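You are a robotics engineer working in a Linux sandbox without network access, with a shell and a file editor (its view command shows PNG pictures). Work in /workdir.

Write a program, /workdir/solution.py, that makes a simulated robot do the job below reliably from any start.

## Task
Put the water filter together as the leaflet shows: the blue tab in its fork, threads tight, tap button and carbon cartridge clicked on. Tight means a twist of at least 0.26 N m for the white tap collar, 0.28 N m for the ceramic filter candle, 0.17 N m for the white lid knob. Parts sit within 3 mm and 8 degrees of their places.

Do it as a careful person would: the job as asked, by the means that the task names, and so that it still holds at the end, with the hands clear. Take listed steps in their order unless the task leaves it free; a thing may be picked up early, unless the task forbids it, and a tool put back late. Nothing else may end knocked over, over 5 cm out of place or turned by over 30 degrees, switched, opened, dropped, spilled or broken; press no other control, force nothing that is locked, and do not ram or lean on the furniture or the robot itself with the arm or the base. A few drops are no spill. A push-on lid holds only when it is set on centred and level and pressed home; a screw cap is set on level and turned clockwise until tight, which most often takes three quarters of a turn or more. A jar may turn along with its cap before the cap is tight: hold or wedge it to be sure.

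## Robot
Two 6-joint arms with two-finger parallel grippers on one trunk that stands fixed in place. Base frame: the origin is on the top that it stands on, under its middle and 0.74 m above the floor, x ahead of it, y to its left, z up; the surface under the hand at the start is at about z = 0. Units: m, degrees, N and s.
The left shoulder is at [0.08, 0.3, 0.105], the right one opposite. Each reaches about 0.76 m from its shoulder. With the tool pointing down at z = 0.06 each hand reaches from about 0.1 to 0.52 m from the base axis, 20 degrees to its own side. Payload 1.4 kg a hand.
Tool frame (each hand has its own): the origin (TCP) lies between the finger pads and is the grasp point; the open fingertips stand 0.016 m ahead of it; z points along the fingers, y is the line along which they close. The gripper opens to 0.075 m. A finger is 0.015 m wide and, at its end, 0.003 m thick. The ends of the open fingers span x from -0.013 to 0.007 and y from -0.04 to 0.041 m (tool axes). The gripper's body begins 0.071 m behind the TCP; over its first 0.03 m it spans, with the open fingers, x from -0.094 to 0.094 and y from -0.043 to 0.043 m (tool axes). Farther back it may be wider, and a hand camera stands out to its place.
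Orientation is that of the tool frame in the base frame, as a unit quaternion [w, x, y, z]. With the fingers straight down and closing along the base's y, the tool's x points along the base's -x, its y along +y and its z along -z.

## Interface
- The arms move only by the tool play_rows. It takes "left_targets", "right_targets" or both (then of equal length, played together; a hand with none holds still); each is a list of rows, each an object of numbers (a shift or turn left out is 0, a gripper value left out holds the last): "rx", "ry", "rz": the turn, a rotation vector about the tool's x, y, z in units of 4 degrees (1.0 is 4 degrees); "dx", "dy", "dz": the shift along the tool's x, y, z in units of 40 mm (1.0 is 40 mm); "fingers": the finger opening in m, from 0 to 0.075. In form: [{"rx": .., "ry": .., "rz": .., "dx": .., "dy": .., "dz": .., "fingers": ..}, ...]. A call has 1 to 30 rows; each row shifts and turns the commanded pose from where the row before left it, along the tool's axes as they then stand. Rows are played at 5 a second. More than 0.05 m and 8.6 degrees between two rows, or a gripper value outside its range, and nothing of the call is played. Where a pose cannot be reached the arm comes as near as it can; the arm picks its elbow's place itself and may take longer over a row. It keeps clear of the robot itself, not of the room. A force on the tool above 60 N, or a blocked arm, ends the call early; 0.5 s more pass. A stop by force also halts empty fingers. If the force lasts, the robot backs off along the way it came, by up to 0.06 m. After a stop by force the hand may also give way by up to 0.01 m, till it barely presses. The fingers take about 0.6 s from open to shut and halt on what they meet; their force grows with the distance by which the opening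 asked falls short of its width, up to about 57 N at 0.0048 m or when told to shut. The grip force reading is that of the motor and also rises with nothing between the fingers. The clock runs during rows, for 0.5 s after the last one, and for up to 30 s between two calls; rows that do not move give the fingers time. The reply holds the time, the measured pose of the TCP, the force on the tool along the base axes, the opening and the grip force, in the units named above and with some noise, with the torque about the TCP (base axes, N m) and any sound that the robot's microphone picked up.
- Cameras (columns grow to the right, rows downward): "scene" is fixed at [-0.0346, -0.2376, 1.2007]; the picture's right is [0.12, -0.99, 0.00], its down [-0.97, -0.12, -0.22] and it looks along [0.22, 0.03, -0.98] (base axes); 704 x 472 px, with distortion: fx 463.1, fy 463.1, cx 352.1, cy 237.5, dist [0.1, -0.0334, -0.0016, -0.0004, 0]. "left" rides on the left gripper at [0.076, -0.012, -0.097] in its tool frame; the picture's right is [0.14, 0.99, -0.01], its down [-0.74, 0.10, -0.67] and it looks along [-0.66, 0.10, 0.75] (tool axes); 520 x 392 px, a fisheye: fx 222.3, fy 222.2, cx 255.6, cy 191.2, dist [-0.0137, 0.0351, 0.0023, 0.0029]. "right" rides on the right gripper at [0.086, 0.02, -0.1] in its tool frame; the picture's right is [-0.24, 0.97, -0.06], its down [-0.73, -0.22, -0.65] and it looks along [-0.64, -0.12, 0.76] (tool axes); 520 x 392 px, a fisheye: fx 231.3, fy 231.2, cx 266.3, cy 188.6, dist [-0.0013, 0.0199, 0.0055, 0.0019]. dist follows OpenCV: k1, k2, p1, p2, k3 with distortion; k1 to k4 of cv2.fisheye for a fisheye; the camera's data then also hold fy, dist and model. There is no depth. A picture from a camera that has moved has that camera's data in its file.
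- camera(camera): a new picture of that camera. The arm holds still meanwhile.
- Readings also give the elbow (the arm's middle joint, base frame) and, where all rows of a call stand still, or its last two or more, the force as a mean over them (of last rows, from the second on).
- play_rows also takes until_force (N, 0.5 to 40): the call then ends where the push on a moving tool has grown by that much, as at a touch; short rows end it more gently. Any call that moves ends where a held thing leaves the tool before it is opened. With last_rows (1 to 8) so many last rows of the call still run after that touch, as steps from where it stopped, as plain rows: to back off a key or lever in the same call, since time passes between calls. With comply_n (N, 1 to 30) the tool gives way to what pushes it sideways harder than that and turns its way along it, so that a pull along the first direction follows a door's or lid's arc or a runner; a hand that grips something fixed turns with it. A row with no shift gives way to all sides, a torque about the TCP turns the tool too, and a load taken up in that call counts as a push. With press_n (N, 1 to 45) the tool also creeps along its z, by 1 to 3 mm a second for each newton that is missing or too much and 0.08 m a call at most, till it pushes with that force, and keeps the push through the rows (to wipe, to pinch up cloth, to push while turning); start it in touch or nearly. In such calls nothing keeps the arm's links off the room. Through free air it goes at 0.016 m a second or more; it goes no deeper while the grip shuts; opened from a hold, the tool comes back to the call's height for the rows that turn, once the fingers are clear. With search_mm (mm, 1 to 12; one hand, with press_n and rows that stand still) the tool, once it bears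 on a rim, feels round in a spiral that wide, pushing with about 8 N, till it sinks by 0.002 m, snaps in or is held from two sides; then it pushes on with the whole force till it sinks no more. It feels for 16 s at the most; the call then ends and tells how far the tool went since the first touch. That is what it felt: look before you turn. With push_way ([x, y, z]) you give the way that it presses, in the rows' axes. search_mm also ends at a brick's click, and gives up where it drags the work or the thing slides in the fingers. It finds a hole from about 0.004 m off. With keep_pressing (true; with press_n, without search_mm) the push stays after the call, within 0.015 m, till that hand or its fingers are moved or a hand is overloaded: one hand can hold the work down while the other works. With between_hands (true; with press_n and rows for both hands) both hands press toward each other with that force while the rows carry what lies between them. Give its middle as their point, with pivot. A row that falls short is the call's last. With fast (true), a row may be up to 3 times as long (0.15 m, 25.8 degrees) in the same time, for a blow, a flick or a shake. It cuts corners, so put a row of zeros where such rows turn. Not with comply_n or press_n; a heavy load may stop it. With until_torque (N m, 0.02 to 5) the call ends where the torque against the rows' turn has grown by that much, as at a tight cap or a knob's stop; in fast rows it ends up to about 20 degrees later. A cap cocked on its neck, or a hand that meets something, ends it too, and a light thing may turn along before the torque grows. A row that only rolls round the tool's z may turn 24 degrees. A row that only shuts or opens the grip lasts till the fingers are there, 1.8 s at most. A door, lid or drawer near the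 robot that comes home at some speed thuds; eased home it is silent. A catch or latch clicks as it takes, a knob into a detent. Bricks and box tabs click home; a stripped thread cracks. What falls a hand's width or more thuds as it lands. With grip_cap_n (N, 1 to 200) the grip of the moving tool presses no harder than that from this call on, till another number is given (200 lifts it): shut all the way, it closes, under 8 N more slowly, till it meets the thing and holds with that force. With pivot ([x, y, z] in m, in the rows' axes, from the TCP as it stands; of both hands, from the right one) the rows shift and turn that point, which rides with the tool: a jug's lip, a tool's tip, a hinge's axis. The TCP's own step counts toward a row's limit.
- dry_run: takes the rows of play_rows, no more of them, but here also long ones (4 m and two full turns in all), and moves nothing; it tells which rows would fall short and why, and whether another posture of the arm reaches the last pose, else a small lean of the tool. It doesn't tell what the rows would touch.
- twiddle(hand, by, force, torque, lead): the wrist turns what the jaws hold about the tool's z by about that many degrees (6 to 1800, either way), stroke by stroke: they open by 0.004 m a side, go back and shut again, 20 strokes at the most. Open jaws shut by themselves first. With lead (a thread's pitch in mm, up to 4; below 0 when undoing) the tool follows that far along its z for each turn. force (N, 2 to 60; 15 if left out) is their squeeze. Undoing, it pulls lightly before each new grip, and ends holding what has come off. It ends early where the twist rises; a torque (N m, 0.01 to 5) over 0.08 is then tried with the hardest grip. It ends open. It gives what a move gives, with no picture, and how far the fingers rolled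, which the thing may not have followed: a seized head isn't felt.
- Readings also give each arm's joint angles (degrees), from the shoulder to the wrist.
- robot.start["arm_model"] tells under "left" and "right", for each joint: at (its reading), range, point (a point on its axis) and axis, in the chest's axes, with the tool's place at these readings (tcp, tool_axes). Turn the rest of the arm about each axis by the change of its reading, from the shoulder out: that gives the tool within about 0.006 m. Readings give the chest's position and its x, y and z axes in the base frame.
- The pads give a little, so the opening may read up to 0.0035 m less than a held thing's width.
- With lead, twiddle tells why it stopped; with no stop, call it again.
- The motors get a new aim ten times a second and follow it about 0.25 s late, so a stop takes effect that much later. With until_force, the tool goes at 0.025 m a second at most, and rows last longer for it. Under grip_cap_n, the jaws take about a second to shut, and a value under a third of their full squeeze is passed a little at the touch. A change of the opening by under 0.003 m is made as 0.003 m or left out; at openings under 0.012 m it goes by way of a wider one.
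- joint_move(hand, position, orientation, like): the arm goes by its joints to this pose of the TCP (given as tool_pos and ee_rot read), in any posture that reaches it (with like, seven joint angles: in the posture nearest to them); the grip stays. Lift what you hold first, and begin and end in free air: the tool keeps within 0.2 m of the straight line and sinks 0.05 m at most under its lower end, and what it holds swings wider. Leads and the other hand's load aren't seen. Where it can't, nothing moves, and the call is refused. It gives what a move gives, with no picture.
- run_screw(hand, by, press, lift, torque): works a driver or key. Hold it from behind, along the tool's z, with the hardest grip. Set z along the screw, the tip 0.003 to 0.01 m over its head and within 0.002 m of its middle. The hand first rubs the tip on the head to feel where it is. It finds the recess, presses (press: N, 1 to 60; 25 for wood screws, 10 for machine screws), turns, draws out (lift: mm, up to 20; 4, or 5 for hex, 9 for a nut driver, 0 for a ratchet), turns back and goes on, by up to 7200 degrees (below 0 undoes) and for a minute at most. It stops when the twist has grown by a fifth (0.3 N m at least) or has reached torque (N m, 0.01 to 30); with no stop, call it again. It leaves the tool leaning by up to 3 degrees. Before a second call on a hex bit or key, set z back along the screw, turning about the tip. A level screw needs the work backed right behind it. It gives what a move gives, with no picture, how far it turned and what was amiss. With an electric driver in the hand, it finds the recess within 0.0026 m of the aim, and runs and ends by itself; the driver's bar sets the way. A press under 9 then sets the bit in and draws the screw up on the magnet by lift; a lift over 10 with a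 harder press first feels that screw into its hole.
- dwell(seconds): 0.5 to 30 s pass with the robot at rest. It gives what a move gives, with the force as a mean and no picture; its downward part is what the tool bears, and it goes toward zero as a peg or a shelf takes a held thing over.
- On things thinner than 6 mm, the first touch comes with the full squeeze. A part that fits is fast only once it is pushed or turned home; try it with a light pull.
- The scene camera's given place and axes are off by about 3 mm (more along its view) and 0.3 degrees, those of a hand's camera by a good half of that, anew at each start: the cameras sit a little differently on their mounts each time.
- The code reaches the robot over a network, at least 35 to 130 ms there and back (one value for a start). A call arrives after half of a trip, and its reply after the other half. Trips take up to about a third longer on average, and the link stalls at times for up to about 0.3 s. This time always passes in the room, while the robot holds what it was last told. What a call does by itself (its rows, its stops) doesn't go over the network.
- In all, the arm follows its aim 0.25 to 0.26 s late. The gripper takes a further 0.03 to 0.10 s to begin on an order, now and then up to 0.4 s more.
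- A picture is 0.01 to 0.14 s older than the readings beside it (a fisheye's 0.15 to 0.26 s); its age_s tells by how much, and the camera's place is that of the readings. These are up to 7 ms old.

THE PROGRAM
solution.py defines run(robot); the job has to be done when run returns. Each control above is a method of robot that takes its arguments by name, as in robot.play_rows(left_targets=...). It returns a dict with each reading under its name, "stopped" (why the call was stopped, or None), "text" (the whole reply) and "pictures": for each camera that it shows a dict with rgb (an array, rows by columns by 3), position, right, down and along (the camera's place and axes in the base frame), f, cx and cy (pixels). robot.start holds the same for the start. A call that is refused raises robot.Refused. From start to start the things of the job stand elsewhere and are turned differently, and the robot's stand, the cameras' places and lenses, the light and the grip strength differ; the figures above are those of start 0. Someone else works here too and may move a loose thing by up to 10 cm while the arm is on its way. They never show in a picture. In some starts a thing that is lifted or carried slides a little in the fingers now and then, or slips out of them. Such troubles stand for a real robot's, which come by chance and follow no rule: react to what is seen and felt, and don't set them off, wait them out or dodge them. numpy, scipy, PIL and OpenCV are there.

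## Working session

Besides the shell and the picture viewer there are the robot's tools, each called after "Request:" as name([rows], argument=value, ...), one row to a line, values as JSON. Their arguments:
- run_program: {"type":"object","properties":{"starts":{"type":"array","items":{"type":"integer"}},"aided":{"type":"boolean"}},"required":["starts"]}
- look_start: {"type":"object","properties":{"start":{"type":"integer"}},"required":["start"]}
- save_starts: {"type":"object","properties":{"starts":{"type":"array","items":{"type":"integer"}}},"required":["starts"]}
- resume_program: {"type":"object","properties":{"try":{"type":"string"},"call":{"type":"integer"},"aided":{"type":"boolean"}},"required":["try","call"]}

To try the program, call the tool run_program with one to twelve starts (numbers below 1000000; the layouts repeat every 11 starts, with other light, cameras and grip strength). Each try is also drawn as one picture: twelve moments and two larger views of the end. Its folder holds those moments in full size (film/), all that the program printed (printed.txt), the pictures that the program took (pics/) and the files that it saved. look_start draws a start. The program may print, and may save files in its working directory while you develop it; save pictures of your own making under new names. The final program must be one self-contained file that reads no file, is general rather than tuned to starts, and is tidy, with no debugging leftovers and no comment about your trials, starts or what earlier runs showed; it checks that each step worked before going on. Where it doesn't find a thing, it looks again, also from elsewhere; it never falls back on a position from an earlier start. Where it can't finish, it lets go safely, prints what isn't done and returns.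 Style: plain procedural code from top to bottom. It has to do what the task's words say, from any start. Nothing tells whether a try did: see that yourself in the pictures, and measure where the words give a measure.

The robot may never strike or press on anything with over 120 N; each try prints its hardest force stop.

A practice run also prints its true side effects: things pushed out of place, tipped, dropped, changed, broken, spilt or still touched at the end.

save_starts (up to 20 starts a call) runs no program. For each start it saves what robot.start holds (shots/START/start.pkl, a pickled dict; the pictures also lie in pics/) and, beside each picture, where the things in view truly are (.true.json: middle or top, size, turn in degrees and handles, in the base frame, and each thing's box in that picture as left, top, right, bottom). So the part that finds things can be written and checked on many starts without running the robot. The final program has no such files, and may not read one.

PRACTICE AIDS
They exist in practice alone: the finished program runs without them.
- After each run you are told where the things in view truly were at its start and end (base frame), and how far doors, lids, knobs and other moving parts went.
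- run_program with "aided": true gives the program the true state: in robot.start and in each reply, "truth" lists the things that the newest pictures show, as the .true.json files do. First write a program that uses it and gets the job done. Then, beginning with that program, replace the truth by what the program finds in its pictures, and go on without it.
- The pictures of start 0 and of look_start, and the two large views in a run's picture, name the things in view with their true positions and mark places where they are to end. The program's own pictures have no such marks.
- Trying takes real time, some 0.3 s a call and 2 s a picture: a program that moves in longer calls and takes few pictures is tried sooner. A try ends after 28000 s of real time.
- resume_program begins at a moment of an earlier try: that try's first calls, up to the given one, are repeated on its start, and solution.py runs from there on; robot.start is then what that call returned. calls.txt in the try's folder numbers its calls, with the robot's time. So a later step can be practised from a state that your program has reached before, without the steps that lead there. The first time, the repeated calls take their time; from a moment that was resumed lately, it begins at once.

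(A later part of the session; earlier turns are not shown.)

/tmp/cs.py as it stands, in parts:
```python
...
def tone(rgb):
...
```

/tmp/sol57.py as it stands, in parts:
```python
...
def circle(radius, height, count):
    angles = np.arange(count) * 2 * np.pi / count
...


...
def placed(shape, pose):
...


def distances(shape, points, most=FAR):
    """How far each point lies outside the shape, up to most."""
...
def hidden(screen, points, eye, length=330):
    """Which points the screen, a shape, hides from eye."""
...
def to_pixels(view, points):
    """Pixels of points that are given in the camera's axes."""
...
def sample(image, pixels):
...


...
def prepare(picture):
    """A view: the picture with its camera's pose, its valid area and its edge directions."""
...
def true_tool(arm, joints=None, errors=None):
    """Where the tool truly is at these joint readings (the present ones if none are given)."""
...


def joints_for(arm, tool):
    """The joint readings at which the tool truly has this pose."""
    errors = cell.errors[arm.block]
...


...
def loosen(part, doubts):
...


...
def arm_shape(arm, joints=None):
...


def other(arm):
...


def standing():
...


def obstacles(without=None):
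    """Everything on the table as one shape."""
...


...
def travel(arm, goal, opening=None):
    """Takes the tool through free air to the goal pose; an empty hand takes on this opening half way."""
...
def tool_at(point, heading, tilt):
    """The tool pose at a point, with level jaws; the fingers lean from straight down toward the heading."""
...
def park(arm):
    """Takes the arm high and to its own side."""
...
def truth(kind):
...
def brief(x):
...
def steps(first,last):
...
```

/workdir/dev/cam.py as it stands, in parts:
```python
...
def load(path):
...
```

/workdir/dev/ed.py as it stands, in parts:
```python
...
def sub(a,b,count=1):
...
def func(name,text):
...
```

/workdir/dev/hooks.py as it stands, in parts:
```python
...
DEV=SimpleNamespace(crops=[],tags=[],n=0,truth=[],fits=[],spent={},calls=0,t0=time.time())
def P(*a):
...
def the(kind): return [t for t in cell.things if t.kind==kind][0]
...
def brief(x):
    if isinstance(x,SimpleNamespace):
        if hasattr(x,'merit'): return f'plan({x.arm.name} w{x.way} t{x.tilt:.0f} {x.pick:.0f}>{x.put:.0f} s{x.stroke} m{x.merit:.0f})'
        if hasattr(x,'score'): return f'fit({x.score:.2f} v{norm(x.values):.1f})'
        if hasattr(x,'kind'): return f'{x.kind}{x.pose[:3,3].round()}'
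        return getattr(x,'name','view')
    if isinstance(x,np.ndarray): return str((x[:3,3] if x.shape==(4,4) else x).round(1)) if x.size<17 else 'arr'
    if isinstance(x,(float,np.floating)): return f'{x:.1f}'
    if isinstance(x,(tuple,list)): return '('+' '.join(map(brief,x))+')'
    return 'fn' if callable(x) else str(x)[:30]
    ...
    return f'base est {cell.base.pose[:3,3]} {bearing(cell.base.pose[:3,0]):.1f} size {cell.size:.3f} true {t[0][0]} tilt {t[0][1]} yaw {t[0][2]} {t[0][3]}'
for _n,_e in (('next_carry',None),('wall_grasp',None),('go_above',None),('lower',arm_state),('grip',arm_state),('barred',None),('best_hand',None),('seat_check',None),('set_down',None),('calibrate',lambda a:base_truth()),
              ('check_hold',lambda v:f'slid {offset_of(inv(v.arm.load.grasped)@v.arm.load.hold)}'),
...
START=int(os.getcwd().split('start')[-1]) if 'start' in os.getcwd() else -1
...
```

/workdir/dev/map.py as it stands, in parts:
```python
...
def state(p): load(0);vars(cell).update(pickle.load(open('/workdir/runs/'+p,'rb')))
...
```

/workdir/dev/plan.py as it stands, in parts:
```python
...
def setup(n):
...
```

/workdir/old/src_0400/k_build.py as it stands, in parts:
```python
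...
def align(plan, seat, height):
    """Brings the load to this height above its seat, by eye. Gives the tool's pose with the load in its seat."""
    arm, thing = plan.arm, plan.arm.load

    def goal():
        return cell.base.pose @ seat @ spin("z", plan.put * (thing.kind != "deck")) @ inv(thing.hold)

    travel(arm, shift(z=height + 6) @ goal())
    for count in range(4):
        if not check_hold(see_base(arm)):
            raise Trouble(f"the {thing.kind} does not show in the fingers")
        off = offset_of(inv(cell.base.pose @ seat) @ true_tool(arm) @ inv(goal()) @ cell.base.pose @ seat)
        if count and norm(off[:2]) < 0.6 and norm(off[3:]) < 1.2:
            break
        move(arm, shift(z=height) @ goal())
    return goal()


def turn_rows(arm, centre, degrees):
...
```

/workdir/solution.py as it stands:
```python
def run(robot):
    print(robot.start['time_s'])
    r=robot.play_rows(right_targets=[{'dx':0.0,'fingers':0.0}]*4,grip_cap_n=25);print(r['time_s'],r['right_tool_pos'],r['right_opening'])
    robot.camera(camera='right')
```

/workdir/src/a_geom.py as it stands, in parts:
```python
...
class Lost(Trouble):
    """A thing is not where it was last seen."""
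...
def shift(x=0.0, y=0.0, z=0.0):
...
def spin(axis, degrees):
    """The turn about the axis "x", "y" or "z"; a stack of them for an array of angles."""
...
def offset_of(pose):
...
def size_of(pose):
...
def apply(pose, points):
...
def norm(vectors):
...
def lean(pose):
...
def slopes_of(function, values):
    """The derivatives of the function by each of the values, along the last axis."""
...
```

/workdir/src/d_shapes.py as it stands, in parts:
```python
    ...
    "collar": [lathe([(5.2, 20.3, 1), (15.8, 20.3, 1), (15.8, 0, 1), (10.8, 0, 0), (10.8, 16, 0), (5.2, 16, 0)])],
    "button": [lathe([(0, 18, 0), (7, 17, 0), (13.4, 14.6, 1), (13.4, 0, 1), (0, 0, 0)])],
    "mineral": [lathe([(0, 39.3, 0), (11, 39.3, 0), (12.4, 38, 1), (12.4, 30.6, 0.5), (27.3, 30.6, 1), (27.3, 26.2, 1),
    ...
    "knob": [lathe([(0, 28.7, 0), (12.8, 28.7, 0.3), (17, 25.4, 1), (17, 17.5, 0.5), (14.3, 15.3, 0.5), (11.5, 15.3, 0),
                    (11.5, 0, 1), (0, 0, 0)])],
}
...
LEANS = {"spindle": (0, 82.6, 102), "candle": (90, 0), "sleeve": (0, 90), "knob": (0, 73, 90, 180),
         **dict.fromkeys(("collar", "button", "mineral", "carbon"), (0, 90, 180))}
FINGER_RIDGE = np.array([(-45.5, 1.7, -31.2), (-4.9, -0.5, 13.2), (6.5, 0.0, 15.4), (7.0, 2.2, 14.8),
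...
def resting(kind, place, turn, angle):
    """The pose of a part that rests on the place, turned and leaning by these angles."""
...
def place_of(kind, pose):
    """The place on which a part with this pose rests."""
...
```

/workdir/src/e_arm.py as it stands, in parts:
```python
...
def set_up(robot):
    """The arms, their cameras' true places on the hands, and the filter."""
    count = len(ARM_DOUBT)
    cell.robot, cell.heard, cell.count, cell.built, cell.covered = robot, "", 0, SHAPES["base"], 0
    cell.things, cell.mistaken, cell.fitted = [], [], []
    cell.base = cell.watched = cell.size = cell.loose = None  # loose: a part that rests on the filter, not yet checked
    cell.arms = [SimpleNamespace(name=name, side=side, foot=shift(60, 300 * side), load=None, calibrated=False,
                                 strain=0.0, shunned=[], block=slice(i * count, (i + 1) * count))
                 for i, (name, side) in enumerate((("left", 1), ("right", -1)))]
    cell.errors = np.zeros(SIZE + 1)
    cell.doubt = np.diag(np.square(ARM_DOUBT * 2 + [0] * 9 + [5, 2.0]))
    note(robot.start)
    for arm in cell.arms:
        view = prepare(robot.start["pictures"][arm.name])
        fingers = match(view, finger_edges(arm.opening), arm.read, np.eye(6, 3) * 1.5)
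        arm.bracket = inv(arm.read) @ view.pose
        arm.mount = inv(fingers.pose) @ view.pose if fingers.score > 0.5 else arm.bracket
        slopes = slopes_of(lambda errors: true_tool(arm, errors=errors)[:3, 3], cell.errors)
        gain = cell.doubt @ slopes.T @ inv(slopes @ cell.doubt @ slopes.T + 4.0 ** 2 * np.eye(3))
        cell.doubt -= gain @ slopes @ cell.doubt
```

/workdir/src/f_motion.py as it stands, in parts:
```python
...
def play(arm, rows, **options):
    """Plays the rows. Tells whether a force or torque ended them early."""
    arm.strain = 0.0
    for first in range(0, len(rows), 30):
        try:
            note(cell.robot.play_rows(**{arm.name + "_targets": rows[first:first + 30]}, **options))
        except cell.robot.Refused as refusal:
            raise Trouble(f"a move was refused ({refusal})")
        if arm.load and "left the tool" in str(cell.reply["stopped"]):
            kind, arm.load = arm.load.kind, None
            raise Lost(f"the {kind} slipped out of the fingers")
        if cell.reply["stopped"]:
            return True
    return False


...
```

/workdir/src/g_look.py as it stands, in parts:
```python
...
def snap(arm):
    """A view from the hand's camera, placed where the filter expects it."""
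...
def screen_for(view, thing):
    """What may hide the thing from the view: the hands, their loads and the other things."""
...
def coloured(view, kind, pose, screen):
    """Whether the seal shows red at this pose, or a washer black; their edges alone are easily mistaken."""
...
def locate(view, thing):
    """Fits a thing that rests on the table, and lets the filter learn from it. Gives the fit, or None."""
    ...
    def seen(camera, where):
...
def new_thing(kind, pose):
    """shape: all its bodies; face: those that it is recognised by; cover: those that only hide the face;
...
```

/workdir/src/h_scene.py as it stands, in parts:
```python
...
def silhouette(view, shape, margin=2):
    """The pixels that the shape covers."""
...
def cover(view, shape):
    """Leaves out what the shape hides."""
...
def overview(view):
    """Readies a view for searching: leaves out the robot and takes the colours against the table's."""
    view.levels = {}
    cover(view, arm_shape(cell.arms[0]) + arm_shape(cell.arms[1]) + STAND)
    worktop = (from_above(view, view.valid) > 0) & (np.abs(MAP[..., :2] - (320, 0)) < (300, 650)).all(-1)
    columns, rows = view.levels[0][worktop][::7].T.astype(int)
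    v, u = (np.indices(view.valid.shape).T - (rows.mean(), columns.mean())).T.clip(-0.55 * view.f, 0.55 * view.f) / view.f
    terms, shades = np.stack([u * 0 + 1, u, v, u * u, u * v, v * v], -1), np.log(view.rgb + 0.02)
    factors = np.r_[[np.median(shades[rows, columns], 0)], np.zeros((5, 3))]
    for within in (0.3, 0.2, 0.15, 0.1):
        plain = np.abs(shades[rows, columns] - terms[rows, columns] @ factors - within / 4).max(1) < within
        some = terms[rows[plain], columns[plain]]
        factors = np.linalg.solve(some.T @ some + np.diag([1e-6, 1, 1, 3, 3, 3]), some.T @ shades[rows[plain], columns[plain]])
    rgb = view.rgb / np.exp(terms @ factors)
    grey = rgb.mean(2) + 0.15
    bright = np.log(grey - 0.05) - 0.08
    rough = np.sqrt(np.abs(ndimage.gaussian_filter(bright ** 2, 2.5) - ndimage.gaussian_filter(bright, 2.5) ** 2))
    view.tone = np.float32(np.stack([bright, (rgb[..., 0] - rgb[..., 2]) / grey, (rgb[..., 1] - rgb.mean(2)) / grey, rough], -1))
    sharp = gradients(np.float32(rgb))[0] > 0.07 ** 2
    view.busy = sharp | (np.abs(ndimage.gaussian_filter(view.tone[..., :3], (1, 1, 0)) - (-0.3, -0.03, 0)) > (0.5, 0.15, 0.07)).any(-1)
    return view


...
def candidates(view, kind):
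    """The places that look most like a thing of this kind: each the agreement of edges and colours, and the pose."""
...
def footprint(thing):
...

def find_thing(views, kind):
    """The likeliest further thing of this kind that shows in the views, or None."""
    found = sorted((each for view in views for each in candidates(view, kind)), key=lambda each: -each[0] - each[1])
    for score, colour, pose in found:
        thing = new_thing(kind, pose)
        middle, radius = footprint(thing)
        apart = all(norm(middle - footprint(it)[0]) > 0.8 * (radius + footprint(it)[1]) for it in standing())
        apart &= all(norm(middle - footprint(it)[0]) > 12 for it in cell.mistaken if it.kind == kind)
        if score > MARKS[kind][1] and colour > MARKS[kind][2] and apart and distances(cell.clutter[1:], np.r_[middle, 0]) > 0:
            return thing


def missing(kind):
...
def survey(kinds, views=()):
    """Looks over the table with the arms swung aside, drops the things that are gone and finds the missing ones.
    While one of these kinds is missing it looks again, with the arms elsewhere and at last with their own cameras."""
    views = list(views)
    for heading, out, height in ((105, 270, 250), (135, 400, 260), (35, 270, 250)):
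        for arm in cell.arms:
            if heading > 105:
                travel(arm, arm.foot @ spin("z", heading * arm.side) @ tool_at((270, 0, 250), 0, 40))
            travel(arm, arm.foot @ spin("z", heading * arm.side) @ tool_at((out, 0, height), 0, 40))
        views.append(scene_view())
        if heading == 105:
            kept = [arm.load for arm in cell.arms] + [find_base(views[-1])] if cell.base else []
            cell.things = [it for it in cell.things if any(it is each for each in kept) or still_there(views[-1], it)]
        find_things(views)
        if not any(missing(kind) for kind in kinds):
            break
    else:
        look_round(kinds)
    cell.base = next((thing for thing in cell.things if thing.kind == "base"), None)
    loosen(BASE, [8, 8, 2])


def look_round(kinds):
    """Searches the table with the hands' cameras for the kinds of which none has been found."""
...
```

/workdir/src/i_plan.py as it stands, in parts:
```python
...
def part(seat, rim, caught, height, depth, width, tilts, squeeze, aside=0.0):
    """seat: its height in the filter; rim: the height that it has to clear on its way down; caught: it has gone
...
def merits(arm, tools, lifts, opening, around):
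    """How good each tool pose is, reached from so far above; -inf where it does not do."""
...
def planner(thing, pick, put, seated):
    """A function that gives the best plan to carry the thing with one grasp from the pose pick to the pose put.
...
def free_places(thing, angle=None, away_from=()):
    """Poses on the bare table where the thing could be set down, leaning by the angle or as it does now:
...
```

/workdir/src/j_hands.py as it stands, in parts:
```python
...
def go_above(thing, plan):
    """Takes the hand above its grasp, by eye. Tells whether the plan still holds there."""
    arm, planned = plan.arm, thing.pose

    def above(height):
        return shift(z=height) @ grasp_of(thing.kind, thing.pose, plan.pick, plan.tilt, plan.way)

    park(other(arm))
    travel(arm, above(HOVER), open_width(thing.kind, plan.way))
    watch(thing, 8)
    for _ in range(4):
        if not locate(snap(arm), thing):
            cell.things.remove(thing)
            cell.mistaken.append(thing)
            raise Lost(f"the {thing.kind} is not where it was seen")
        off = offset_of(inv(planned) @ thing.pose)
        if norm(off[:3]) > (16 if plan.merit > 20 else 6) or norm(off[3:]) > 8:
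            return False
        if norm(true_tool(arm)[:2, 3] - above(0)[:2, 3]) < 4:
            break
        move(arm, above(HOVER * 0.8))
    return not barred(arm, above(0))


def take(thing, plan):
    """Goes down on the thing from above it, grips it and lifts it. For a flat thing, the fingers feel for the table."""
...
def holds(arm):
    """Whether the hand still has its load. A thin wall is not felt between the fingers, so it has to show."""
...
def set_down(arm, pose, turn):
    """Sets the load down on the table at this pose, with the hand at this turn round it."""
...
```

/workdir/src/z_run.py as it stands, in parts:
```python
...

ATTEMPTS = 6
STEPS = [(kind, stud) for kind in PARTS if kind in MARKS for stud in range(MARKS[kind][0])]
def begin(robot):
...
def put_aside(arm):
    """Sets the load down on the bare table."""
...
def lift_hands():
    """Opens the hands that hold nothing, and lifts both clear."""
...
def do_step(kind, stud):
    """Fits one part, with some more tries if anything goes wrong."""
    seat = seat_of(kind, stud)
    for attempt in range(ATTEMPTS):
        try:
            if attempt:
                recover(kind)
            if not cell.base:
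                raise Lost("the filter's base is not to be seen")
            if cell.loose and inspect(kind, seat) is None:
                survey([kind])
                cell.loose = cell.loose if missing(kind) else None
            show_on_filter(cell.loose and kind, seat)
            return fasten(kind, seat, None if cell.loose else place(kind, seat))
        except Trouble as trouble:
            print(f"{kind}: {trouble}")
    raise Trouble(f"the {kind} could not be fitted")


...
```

```bash
cd /workdir && cat > src/ia_search.py <<'E'


# ---------------------------------------------------------------- searching for a part that has gone astray

def grounded(places):
    """The places at the height where a thing would come to rest: on the table or on a wide part."""
    heights = np.full(places.shape[:-1], cell.errors[TABLE])
    for body in sum((placed(thing.shape, thing.pose) for thing in standing()), []):
        if "corners" in body and body["high"][0] > 60 and not body["clear"]:
            size, top = size_of(body["pose"]), body["corners"][:body["corners"][:, 0].argmax() + 1]
            radii = norm(places[..., :2] - body["pose"][:2, 3]) / size
            level = body["pose"][2, 3] + size * np.interp(np.maximum(radii, 35), top[:, 0], top[:, 1])
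            heights = np.where(radii < 82, np.maximum(heights, level), heights)
    return places * (1, 1, 0) + heights[..., None] * UP


def likely_places(view):
    """The places that the scene view does not show bare; first those that have changed, or lie near the last part seen."""
    places = grounded(MAP[::2, ::2].reshape(-1, 3))
    pixels = to_pixels(view, apply(inv(view.pose), places + 6 * UP)).reshape(-1, len(MAP[0, ::2]), 2)
    small = sum((placed(thing.shape, thing.pose) for thing in standing() if thing.shape[0]["high"][0] < 60), [])
    change = norm(view.tone[..., :3] - cell.first_tone[..., :3]) * view.unhidden * ndimage.binary_dilation(view.busy)
    change = ndimage.gaussian_filter(np.float32(change * ~silhouette(view, small + placed(cell.base.shape, cell.base.pose))), 2.5)
    doubtful = sample(np.float32((view.busy | (view.valid == 0)) & ~silhouette(view, small)), pixels).ravel() > 0
    doubtful &= (distances(STAND + cell.clutter[1:], places + 6 * UP) > 5) & (places[:, 0] > 0)
    merit = np.where(doubtful, 2500 * np.clip(sample(change, pixels).ravel(), 0.05, 0.2) - norm(places - cell.last_seen), -np.inf)
    found = []
    while merit.max() > -np.inf and len(found) < 70:
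        found.append(places[merit.argmax()])
        merit[norm(places - found[-1]) < 40] = -np.inf
    return np.array(found)


def look_at(place):
    """A view of the place from the hand that gets a good one, or None."""
    tools = np.concatenate([tool_at(place, TURNS[::2], tilt) @ shift(z=-back) for tilt in (-20, 0, 20, 40) for back in (70, 130, 220)])
    around, found = obstacles(), []
    for arm in cell.arms:
        cameras = (tools @ arm.mount)[:, :3, 3]
        merit = merits(arm, tools, (0,), 75, around) - 0.04 * norm((cameras - place) * (2, 2, 1)) - 100 * bool(arm.load)
        merit -= 8 * sum(hidden(around, cameras, place + corner, 999) for corner in circle(12, 10, 3))
        found.append((merit.max(), arm, tools[merit.argmax()]))
    merit, arm, tool = max(found, key=lambda each: each[0])
    if merit > -10:
        park(other(arm))
        travel(arm, tool, 75)
        return snap(arm)


def examine(view, thing, place, doubt):
    """The best fit of the thing near the place, whichever way it rests there; or None."""
    screen, fits = screen_for(view, thing), []
    for angle in LEANS.get(thing.kind, (0,)):
        for turn in range(0, 360, 30 if angle % 180 else 360):
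            pose = resting(thing.kind, place, turn, angle)
            slopes = slopes_of(lambda v: offset_of(inv(pose) @ resting(thing.kind, place + (*v[:2], 0), turn + v[2], angle)), np.zeros(3))
            found = fit(view, thing.shape, pose, slopes * (doubt, doubt, 9 if angle % 180 else 0.01), screen)
            fits += [found] if coloured(view, thing.kind, found.pose, screen) else []
    return max(fits, key=lambda found: found.score, default=None)


def search(kind, places):
    """Looks at these places with the hands' cameras, till a part of this kind shows at one of them."""
    thing = new_thing(kind, np.eye(4))
    for _ in range(12):
        if not len(places):
            return
        view, near = look_at(places[0]), norm(places - places[0]) < 75
        for place in places[near] if view else ():
            found = examine(view, thing, place, 13)
            if found and found.score > GOOD - 0.08 and apart(kind, found.pose):
                place = grounded(place_of(kind, found.pose))
                found = (nearer := look_at(place)) and examine(nearer, thing, place, 5)
                if found and found.score > GOOD:
                    return cell.things.append(new_thing(kind, found.pose))
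        places = places[~near]
E
cat > /tmp/e5.py <<'E'
exec(open('/workdir/dev/ed.py').read())
func('look_round','')
func('find_thing','''def apart(kind, pose):
    """Whether a thing of this kind has room at the pose, beside, on or in the known ones."""
    place, radius = place_of(kind, pose), SHAPES[kind][0]["high"][0] * cell.size
    return all(norm(place[:2] - footprint(it)[0]) > 0.8 * (radius + footprint(it)[1])
               or radius < 60 < footprint(it)[1] and (it.kind == "tank" or place[2] > cell.errors[TABLE] + 6) for it in standing())


def find_thing(views, kind):
    """The likeliest further thing of this kind that shows in the views, or None."""
    found = sorted((each for view in views for each in candidates(view, kind)), key=lambda each: -each[0] - each[1])
    for score, colour, pose in found:
        place = place_of(kind, pose)
        new = all(norm(place[:2] - footprint(it)[0]) > 12 for it in cell.mistaken if it.kind == kind)
        if score > MARKS[kind][1] and colour > MARKS[kind][2] and new and apart(kind, pose) and distances(cell.clutter[1:], place) > 0:
            return new_thing(kind, pose)
''')
sub('''    cover(view, arm_shape(cell.arms[0]) + arm_shape(cell.arms[1]) + STAND)
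''','''    cover(view, arm_shape(cell.arms[0]) + arm_shape(cell.arms[1]) + STAND)
    view.unhidden = view.valid.copy()
''')
sub('''        if heading == 105:
''','''        if heading == 105:
            cell.first_tone = views[-1].tone if cell.first_tone is None else cell.first_tone
''')
sub('''        if not any(missing(kind) for kind in kinds):
            break
    else:
        look_round(kinds)
    cell.base = next((thing for thing in cell.things if thing.kind == "base"), None)
    loosen(BASE, [8, 8, 2])
''','''        if not any(missing(kind) for kind in kinds):
            break
    cell.base = next((thing for thing in cell.things if thing.kind == "base"), None)
    loosen(BASE, [8, 8, 2])
    return views
''')
sub("it looks again, with the arms elsewhere and at last with their own cameras.","it looks again, with the arms elsewhere. Gives the views.")
sub('''    cell.base = cell.watched = cell.size = cell.loose = None  # loose: a part that rests on the filter, not yet checked
''','''    cell.base = cell.watched = cell.size = cell.loose = None  # loose: a part that rests on the filter, not yet checked
    cell.first_tone, cell.last_seen = None, np.zeros(3)
''')
sub('''        if arm.load and "left the tool" in str(cell.reply["stopped"]):''','''        cell.last_seen = true_tool(arm)[:3, 3] * (1, 1, 0.5) if arm.load else cell.last_seen
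        if arm.load and "left the tool" in str(cell.reply["stopped"]):''')
sub('''         **dict.fromkeys(("collar", "button", "mineral", "carbon"), (0, 90, 180))}''','''         "collar": (0, 90, 180), "button": (0, 90, 180), "mineral": (0, 90), "carbon": (0, 90)}''')
sub("(13.4, 0, 1), (0, 0, 0)])],","(13.4, 0, 1), (5, 0, 1), (5, 9, 0), (0, 9, 0)])],")
sub("(11.5, 0, 1), (0, 0, 0)])],","(11.5, 0, 1), (3.3, 0, 1), (3.3, 12, 0), (0, 12, 0)])],")
E
python3 /tmp/e5.py; cat > dev/ex.py <<'E'
# examine() on the saved hover pictures: how do the other rests score?
exec(open('/workdir/dev/map.py').read())
import collections
def pic(p):
    j=json.load(open(p[:-4]+'.json'));j['rgb']=cv2.imread(p)[:,:,::-1].copy();return j
def pics(r): return sorted(glob.glob(f'/workdir/runs/{r}/pics/*.png'),key=lambda p:int(os.path.basename(p).split('_')[0]))
if __name__=='__main__':
  R=collections.defaultdict(list)
  for r in sys.argv[1:]:
    state(r+'/'+os.path.basename(sorted(glob.glob(f'/workdir/runs/{r}/s*.pkl'))[0]));PP=[p for p in pics(r) if '/000_' not in p];done={}
    for f in pickle.load(open(f'/workdir/runs/{r}/fits.pkl','rb')):
        k=f['shape'][0]['id'][0]
        if f['who']=='locate' and k in LEANS and f['found'].pose[2,3]<40 and f['call']>done.get(k,0)+8:
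            done[k]=f['call'];v=prepare(pic(PP[f['pic']-1]));v.pose=f['cam'];screen_for=lambda *a:f['screen'];cell.size=size_of(f['pose'])
            L=[];_f=fit
            def fit(*a): x=_f(*a);L.append(x);return x
            t0=time.time();examine(v,new_thing(k,f['pose']),place_of(k,f['found'].pose),5);fit=_f
            ax=f['found'].pose[:3,2]/cell.size;same=[x.score for x in L if x.pose[:3,2]@ax/cell.size>0.9];oth=max((x for x in L if x.pose[:3,2]@ax/cell.size<=0.9),key=lambda x:x.score)
            R[k].append(f"{f['found'].score*100:.0f}/{max(same+[0])*100:.0f}/{oth.score*100:.0f}@{lean(oth.pose):.0f}"+(f"[{r[:3]}{r[9:]}c{f['call']}]" if oth.score>max(same+[0])-0.06 else ''))
  for k,v in R.items(): print(k,' '.join(v))
  print(time.time()-t0)
E
timeout 580 python3 dev/ex.py 057_start0 057_start2 057_start3 057_start4; cat /tmp/mc1.txt
```

```text
candle:90 34s r24t100>90>r31t62/110 l26t128>90>l27t66/110 r21t64>90>r32t62/120 r27t124>90>r30t58/110 FAIL4[71,32]stand r27t88>90>l31t62/110 l22t82>90>l31t62/120 tan.l34t54>0>l26t118>90>l27t66/100 r27t88>90>r31t62/120 r18t66/40 FAIL10[463,269]base sle.r34t44>0>r19t66/120 l24t100>90>l29t66/110 r12t88>90>r33t66/120 l8t82>90>l32t66/110 l15t66/120 r24t88>90>l32t66/110 r22t66/120 l10t88>90>l30t62/120 l22t134>90>r31t66/110 l12t88>90>l31t62/100 l27t66/120Traceback (most recent call last):
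  File "/workdir/dev/ex.py", line 17, in <module>
    t0=time.time();examine(v,new_thing(k,f['pose']),place_of(k,f['found'].pose),5);fit=_f
                   ^^^^^^^
NameError: name 'examine' is not defined
```

```bash
cd /workdir && mv src/ia_search.py src/i_search.py && cat dev/mk.sh && timeout 580 python3 dev/ex.py 057_start0 057_start2 057_start3 057_start4; tail -n +2 /tmp/mc1.txt
```

```text
#!/bin/bash
cd /workdir && cat src/*.py dev/hooks.py "$1" > solution.py && python3 -m py_compile solution.py && echo built
spindle 69/68/37@83 62/63/39@102 62/62/27@102 22/20/26@83[0573c117] 24/18/50@83[0573c132] 74/74/42@102
collar 70/69/56@180 97/96/72@180 98/98/86@180 80/80/69@180
button 82/82/62@180 94/94/78@180 94/94/79@180
mineral 77/77/36@90 70/69/34@90 70/70/32@90 63/62/37@90 63/63/36@90
carbon 61/63/55@90 59/56/46@90 48/46/31@90 72/62/45@90
candle 69/69/48@90 82/82/59@90 83/83/55@90 72/72/43@90 63/62/43@90 67/67/41@90 65/64/42@90 74/75/45@90 75/75/44@90 46/35/70@90[0572c491] 47/47/71@90[0572c506] 53/54/84@90[0572c590] 53/53/83@90[0572c672] 56/57/83@90[0572c749] 56/55/81@90[0572c829] 55/48/78@90[0572c907] 66/66/44@90 9/9/18@90[0573c499] 63/63/39@90 66/61/36@90 71/72/41@90 84/84/48@90 66/66/45@90 70/71/45@90
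sleeve 88/87/38@90 82/82/53@90 88/88/39@90 88/88/48@90 84/84/42@90 78/78/40@90 71/71/35@90 83/83/42@90 65/65/35@90 82/80/37@90 85/85/49@90 86/84/41@90 76/75/31@90 86/86/38@90 83/83/39@90
knob 59/60/46@73 68/69/40@73 71/69/44@73 53/54/41@73
3.8022444248199463
seal:0 35s l18t36 l19t32 r31t20 r18t40 l25t40 FAIL5[233,-292]clut r32t20 l18t44>0>l33t20 l22t32 tan.l27t64>0>l33t20 l20t0>0>l32t16 tan.r31t64>0>r31t32 r30t40 tan.r33t62>0>l32t20 l22t40 l28t12 l28t40 l19t40 l24t4 l29t20 l30t4 r17t32
washer:0 81s l27t-4>0>r21t24 l19t40 l20t24 r18t36 l19t40 r25t16>0>l20t24 l18t24 l18t44 r18t28 tan.l34t54>0>l20t24 FAIL10[458,265]base l19t44>0>r21t24 r20t28 tan.r33t62>0>l20t24 r19t36 l19t20 FAIL16[454,183]base l3t-40>0>r21t24 l17t16 l18t40 l20t24 r28t0>0>l20t24
```

```bash
cd /workdir && cat > /tmp/e6.py <<'E'
exec(open('/workdir/dev/ed.py').read())
sub('''    return all(norm(place[:2] - footprint(it)[0]) > 0.8''','''    inside = apply(pose, circle(0.7 * radius, SHAPES[kind][0]["high"][2] / 2, 12))
    if cell.base and (distances(placed(cell.built, cell.base.pose), inside) < -1).mean() > 0.5:
        return False
    return all(norm(place[:2] - footprint(it)[0]) > 0.8''')
sub('''    for _ in range(4):
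        if not locate(snap(arm), thing):
            cell.things.remove(thing)
''','''    for count in range(4):
        view, cell.last_seen = snap(arm), place_of(thing.kind, thing.pose)
        found = locate(view, thing)
        rival = not count and thing.kind in LEANS and examine(view, thing, place_of(thing.kind, thing.pose), 5 if found else 15)
        if rival and rival.score > max(GOOD - 0.05, found.score + 0.08 if found else 0):  # it rests another way
            thing.pose = rival.pose
            return False
        if not found:
            cell.things.remove(thing)
''')
func('recover','''def find_again(kinds):
    """Looks over the table, and searches for a part of each of these kinds if one is missing."""
    views = survey(["base"] + kinds)
    for kind in kinds:
        if cell.base and missing(kind):
            search(kind, likely_places(views[0]))
            cell.mistaken = []


def recover(kind):
    """After a mishap: lifts the hands clear, finds what has gone astray and sets down what a hand still holds."""
    lift_hands()
    find_again([kind] * (not cell.loose))
    for arm in cell.arms:
        if arm.load:
            put_aside(arm)
''')
sub("                survey([kind])\n","                find_again([kind])\n")
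sub("ATTEMPTS = 6","ATTEMPTS = 8")
sub("for _n,_e in (('next_carry',None),","for _n,_e in (('next_carry',None),('look_at',None),('examine',None),('search',lambda k,p:f'{[(brief(t),round(lean(t.pose))) for t in cell.things if t.kind==k]} true {truth(k)}'),")
sub("return f'fit({x.score:.2f} v{norm(x.values):.1f})'","return f'fit({x.score:.2f} v{norm(x.values):.1f} l{lean(x.pose):.0f})'")
E
python3 /tmp/e6.py; grep -n "cell.base and (dist" -B6 -A4 src/h_scene.py | head -20; cat > exp/drop.py <<'E'
DEV.drop={}
_play=play
def play(arm,rows,**o):
    if arm.load and DEV.drop.get(arm.load.kind) and sys._getframe(1).f_code.co_name=='travel':
        k=max(1,int(DEV.drop[arm.load.kind].pop(0)*(len(rows)-2)));kind=arm.load.kind
        rows=rows[:k];rows[-1]=dict(rows[-1],fingers=min(arm.opening+14,75)/1000)
        try: _play(arm,rows)
        except Lost: pass
        arm.load=None;P('DROPPED',kind,true_tool(arm)[:3,3]);raise Lost('dropped for practice')
    return _play(arm,rows,**o)
def lay(kind,angle):
    t=the(kind);f=None
    for n,pose in enumerate(free_places(t,angle)):
        f=f or planner(t,t.pose,pose,False);p=f(pose)
        if p and p.merit>16-n/10:
            for _ in range(3):
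                if go_above(t,p): break
                p=planner(t,t.pose,pose,False)(pose)
            take(t,p);set_down(p.arm,pose,p.put);P('LAID',kind,angle,truth(kind));return t
        if n>150: P('CANNOT LAY',kind);return t
_survey=survey
def survey(*a):
    v=_survey(*a);P('  truth',[(k,[(x[0].astype(int).tolist(),x[1]) for x in truth(k)]) for k in a[0] if k!='base'][:1]);return v
def experiment(robot):
    import traceback
    begin(robot)
    D,L={3:(dict(seal=[0.8],spindle=[0.3]),dict(collar=[90],button=[90])),
         1:(dict(spindle=[0.6],collar=[0.7],button=[0.8],mineral=[0.7],carbon=[0.5]),{}),
         6:(dict(seal=[1],spindle=[0.9],button=[1]),dict(collar=[90,180],mineral=[90])),
         8:(dict(spindle=[0.1],collar=[1],mineral=[1]),dict(button=[90,180]))}[START%11]
    DEV.drop=D
    for i in range(6):
        kind=STEPS[i][0]
        try:
            for a in L.get(kind,[]): t=lay(kind,a)
            if kind in L: cell.things.remove(t)
            steps(i,i+1)
        except Exception as e:
            P('FAILED',kind,repr(e))
            if not isinstance(e,Trouble): traceback.print_exc(file=sys.stdout)
            return
    P('END failed []')
ATTEMPTS=5;DEV.more=False
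E
dev/mk.sh exp/drop.py
```

```text
156-
157-
158-def apart(kind, pose):
159-    """Whether a thing of this kind has room at the pose, beside, on or in the known ones."""
160-    place, radius = place_of(kind, pose), SHAPES[kind][0]["high"][0] * cell.size
161-    inside = apply(pose, circle(0.7 * radius, SHAPES[kind][0]["high"][2] / 2, 12))
162:    if cell.base and (distances(placed(cell.built, cell.base.pose), inside) < -1).mean() > 0.5:
163-        return False
164-    return all(norm(place[:2] - footprint(it)[0]) > 0.8 * (radius + footprint(it)[1])
165-               or radius < 60 < footprint(it)[1] and (it.kind == "tank" or place[2] > cell.errors[TABLE] + 6) for it in standing())
166-
built
```

```bash
cd /workdir && sed -i 's/    if cell.base and (distances(placed(cell.built/    if cell.fitted and (distances(placed(cell.built/' src/h_scene.py && dev/mk.sh exp/drop.py && cat > /tmp/c5.py <<'E'
exec(open('/workdir/dev/ex.py').read().split("\nif __name")[0])
setup(3);S=[p for p in pics('057_start3') if 'scene' in p];print([os.path.basename(p)[:3] for p in S])
for arm in cell.arms: arm.joints=joints_for(arm,arm.foot @ spin("z", 105 * arm.side) @ tool_at((270, 0, 250), 0, 40))
cell.first_tone=overview(prepare(pic(S[1]))).tone
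for i,at_,kinds in((3,(330,-170,50),['seal']),(10,(465,-379,0),['seal','spindle'])):
    v=overview(prepare(pic(S[i])));cell.things=[t for t in cell.things if t.kind not in kinds];cell.last_seen=np.array(at_)
    for t in standing(): cover(v,placed(t.shape,t.pose))
    t0=time.time();print(likely_places(v)[:8].round().tolist(),time.time()-t0)
E
python3 /tmp/c5.py
```

```text
built
['000', '006', '012', '076', '082', '086', '094', '100', '104', '126', '148', '153', '315', '434', '553']
[[372.0, -124.0, 0.0], [316.0, -168.0, 0.0], [316.0, -208.0, 0.0], [316.0, -128.0, 0.0], [372.0, -192.0, 0.0], [396.0, -160.0, 0.0], [376.0, -232.0, 12.0], [340.0, -96.0, 0.0]] 0.2786083221435547
[[456.0, -376.0, 0.0], [416.0, -380.0, 0.0], [380.0, -124.0, 0.0], [464.0, -328.0, 0.0], [424.0, -324.0, 0.0], [504.0, -316.0, 0.0], [452.0, -292.0, 14.0], [492.0, -280.0, 14.0]] 0.2399587631225586
```

Request:
run_program(starts=[3,1,6,8], aided=true)

```text
start 3: the program ran to its end; ended at 466 s after 226 calls; force stops 0; side effects: none; picture: runs/060_start3/film.png
truly, at the start (base frame, m): filter base middle [0.414, -0.049, 0.06], turned -75.0 degrees; red tap seal middle [0.135, -0.32, 0.001], turned -10.0 degrees; tap spindle middle [0.463, -0.379, 0.028], turned 150.0 degrees; mineral stone cartridge middle [0.149, 0.201, 0.018], turned -159.0 degrees; candle deck middle [0.583, 0.403, 0.02], turned -77.0 degrees; black rubber washer middle [0.337, 0.147, 0.001], turned 64.0 degrees; blue mesh sleeve middle [0.384, 0.47, 0.032], turned 106.0 degrees; blue mesh sleeve middle [0.331, 0.42, 0.032], turned 93.0 degrees; black rubber washer middle [0.308, -0.311, 0.001], turned 119.0 degrees; blue mesh sleeve middle [0.092, -0.127, 0.032], turned -43.0 degrees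; clear upper tank middle [0.473, 0.207, 0.054], turned -116.0 degrees; blue filter lid middle [0.447, -0.239, 0.021], turned 84.0 degrees; white tap collar middle [0.253, 0.299, 0.008], turned -9.0 degrees; blue tap button middle [0.156, 0.35, 0.007], turned -50.0 degrees; black carbon cartridge middle [0.391, 0.362, 0.013], turned -98.0 degrees; ceramic filter candle middle [0.332, -0.173, 0.017], turned -96.0 degrees
truly, at the end (base frame, m): filter base middle [0.414, -0.05, 0.06], turned -75.0 degrees; red tap seal middle [0.321, -0.067, 0.071], turned 165.0 degrees; tap spindle middle [0.491, -0.445, 0.007], turned -121.0 degrees; mineral stone cartridge middle [0.149, 0.201, 0.018], turned -159.0 degrees; candle deck middle [0.583, 0.403, 0.02], turned -77.0 degrees; black rubber washer middle [0.337, 0.147, 0.001], turned 64.0 degrees; blue mesh sleeve middle [0.384, 0.47, 0.032], turned 106.0 degrees; black rubber washer middle [0.132, -0.417, 0.001], turned 30.0 degrees; blue mesh sleeve middle [0.331, 0.42, 0.032], turned 93.0 degrees; black rubber washer middle [0.308, -0.311, 0.001], turned 119.0 degrees; blue mesh sleeve middle [0.092, -0.127, 0.032], turned -43.0 degrees; clear upper tank middle [0.473, 0.207, 0.054], turned -116.0 degrees; blue filter lid middle [0.447, -0.239, 0.021], turned 84.0 degrees; white tap collar middle [0.253, 0.299, 0.008], turned -9.0 degrees; blue tap button middle [0.156, 0.35, 0.007], turned -50.0 degrees; black carbon cartridge middle [0.391, 0.362, 0.013], turned -98.0 degrees

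start 1: the program ran to its end; ended at 453 s after 175 calls; force stops 0; side effects: none; picture: runs/060_start1/film.png
truly, at the start (base frame, m): filter base middle [0.375, -0.085, 0.055], turned -92.0 degrees; red tap seal middle [0.402, -0.522, -0.007], turned -153.0 degrees; tap spindle middle [0.152, 0.049, 0.021], turned 112.0 degrees; mineral stone cartridge middle [0.315, 0.079, 0.011], turned -59.0 degrees; candle deck middle [0.494, 0.333, 0.013], turned -74.0 degrees; black rubber washer middle [0.318, -0.426, -0.007], turned -156.0 degrees; blue mesh sleeve middle [0.539, 0.001, 0.025], turned -160.0 degrees; black rubber washer middle [0.121, 0.121, -0.007], turned 76.0 degrees; blue mesh sleeve middle [0.228, -0.465, 0.025], turned 158.0 degrees; black rubber washer middle [0.189, -0.243, -0.007], turned 2.0 degrees; blue mesh sleeve middle [0.496, -0.498, 0.025], turned 3.0 degrees; clear upper tank middle [0.477, 0.133, 0.049], turned -70.0 degrees; blue filter lid middle [0.481, -0.332, 0.014], turned -141.0 degrees; white tap collar middle [0.118, 0.215, 0.001], turned 51.0 degrees; blue tap button middle [0.26, 0.262, 0.0], turned -105.0 degrees; black carbon cartridge middle [0.263, 0.35, 0.005], turned 139.0 degrees
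truly, at the end (base frame, m): filter base middle [0.375, -0.085, 0.055], turned -92.0 degrees; red tap seal middle [0.277, -0.074, 0.067], turned -88.0 degrees; tap spindle middle [0.285, -0.058, -0.001], turned 167.0 degrees; mineral stone cartridge middle [0.315, 0.079, 0.011], turned -59.0 degrees; candle deck middle [0.494, 0.333, 0.013], turned -74.0 degrees; black rubber washer middle [0.318, -0.426, -0.007], turned -156.0 degrees; blue mesh sleeve middle [0.539, 0.001, 0.025], turned -160.0 degrees; black rubber washer middle [0.121, 0.121, -0.007], turned 76.0 degrees; blue mesh sleeve middle [0.228, -0.465, 0.025], turned 158.0 degrees; black rubber washer middle [0.189, -0.243, -0.007], turned 2.0 degrees; blue mesh sleeve middle [0.496, -0.498, 0.025], turned 3.0 degrees; clear upper tank middle [0.477, 0.133, 0.049], turned -70.0 degrees; blue filter lid middle [0.481, -0.332, 0.014], turned -141.0 degrees; white tap collar middle [0.118, 0.215, 0.001], turned 51.0 degrees; blue tap button middle [0.26, 0.262, 0.0], turned -105.0 degrees; black carbon cartridge middle [0.263, 0.35, 0.005], turned 139.0 degrees

start 6: the program ran to its end; ended at 313 s after 157 calls; force stops 0; side effects: none; picture: runs/060_start6/film.png
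truly, at the start (base frame, m): filter base middle [0.341, -0.016, 0.061], turned -78.0 degrees; red tap seal middle [0.172, -0.004, 0.001], turned -61.0 degrees; tap spindle middle [0.271, 0.136, 0.028], turned -157.0 degrees; mineral stone cartridge middle [0.338, 0.214, 0.018], turned -98.0 degrees; candle deck middle [0.508, 0.499, 0.021], turned -87.0 degrees; black rubber washer middle [0.202, 0.152, 0.001], turned -155.0 degrees; blue mesh sleeve middle [0.308, 0.333, 0.032], turned -130.0 degrees; black rubber washer middle [0.263, -0.179, 0.001], turned 176.0 degrees; blue mesh sleeve middle [0.369, -0.424, 0.032], turned 19.0 degrees; black rubber washer middle [0.207, -0.149, 0.001], turned -65.0 degrees; blue mesh sleeve middle [0.205, -0.398, 0.032], turned 137.0 degrees; clear upper tank middle [0.486, 0.231, 0.055], turned 175.0 degrees; blue filter lid middle [0.454, -0.236, 0.022], turned -30.0 degrees; white tap collar middle [0.354, 0.283, 0.009], turned -110.0 degrees; blue tap button middle [0.152, 0.076, 0.008], turned -144.0 degrees; black carbon cartridge middle [0.146, 0.404, 0.013], turned -171.0 degrees
truly, at the end (base frame, m): filter base middle [0.342, -0.016, 0.061], turned -78.0 degrees; red tap seal middle [0.247, -0.029, 0.073], turned -139.0 degrees; tap spindle middle [0.208, 0.0, 0.007], turned 158.0 degrees; mineral stone cartridge middle [0.338, 0.214, 0.018], turned -98.0 degrees; candle deck middle [0.508, 0.499, 0.021], turned -87.0 degrees; black rubber washer middle [0.202, 0.152, 0.001], turned -155.0 degrees; blue mesh sleeve middle [0.308, 0.333, 0.032], turned -130.0 degrees; black rubber washer middle [0.263, -0.179, 0.001], turned 176.0 degrees; blue mesh sleeve middle [0.369, -0.424, 0.032], turned 19.0 degrees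; black rubber washer middle [0.207, -0.149, 0.001], turned -65.0 degrees; blue mesh sleeve middle [0.205, -0.398, 0.032], turned 137.0 degrees; clear upper tank middle [0.486, 0.231, 0.055], turned 175.0 degrees; blue filter lid middle [0.454, -0.236, 0.022], turned -30.0 degrees; white tap collar middle [0.354, 0.283, 0.009], turned -110.0 degrees; blue tap button middle [0.152, 0.076, 0.008], turned -144.0 degrees; black carbon cartridge middle [0.146, 0.404, 0.013], turned -171.0 degrees

start 8: the program ran to its end; ended at 282 s after 142 calls; force stops 0; side effects: none; picture: runs/060_start8/film.png
truly, at the start (base frame, m): filter base middle [0.359, 0.028, 0.05], turned -103.0 degrees; red tap seal middle [0.234, -0.375, -0.005], turned -130.0 degrees; tap spindle middle [0.309, 0.198, 0.02], turned 177.0 degrees; mineral stone cartridge middle [0.34, 0.265, 0.01], turned 116.0 degrees; candle deck middle [0.466, -0.165, 0.013], turned -107.0 degrees; black rubber washer middle [0.154, -0.212, -0.005], turned -33.0 degrees; blue mesh sleeve middle [0.273, 0.532, 0.023], turned 3.0 degrees; black rubber washer middle [0.537, -0.065, -0.005], turned 138.0 degrees; blue mesh sleeve middle [0.32, -0.383, 0.023], turned -86.0 degrees; black rubber washer middle [0.567, 0.041, -0.005], turned 94.0 degrees; blue mesh sleeve middle [0.311, -0.281, 0.023], turned -15.0 degrees; clear upper tank middle [0.496, 0.247, 0.044], turned -92.0 degrees; blue filter lid middle [0.569, 0.486, 0.013], turned 12.0 degrees; white tap collar middle [0.166, 0.088, 0.002], turned 109.0 degrees; blue tap button middle [0.329, 0.318, 0.0], turned 132.0 degrees; black carbon cartridge middle [0.329, 0.395, 0.006], turned 162.0 degrees
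truly, at the end (base frame, m): filter base middle [0.359, 0.028, 0.05], turned -103.0 degrees; red tap seal middle [0.276, 0.054, 0.06], turned -71.0 degrees; tap spindle middle [0.312, 0.15, 0.0], turned -177.0 degrees; mineral stone cartridge middle [0.34, 0.265, 0.01], turned 116.0 degrees; candle deck middle [0.466, -0.165, 0.013], turned -107.0 degrees; black rubber washer middle [0.154, -0.212, -0.005], turned -33.0 degrees; blue mesh sleeve middle [0.273, 0.532, 0.023], turned 3.0 degrees; black rubber washer middle [0.537, -0.065, -0.005], turned 138.0 degrees; blue mesh sleeve middle [0.32, -0.383, 0.023], turned -86.0 degrees; black rubber washer middle [0.567, 0.041, -0.005], turned 94.0 degrees; blue mesh sleeve middle [0.311, -0.281, 0.023], turned -15.0 degrees; clear upper tank middle [0.496, 0.247, 0.044], turned -92.0 degrees; blue filter lid middle [0.569, 0.486, 0.013], turned 12.0 degrees; white tap collar middle [0.166, 0.088, 0.002], turned 109.0 degrees; blue tap button middle [0.329, 0.318, 0.0], turned 132.0 degrees; black carbon cartridge middle [0.329, 0.395, 0.006], turned 162.0 degrees
```

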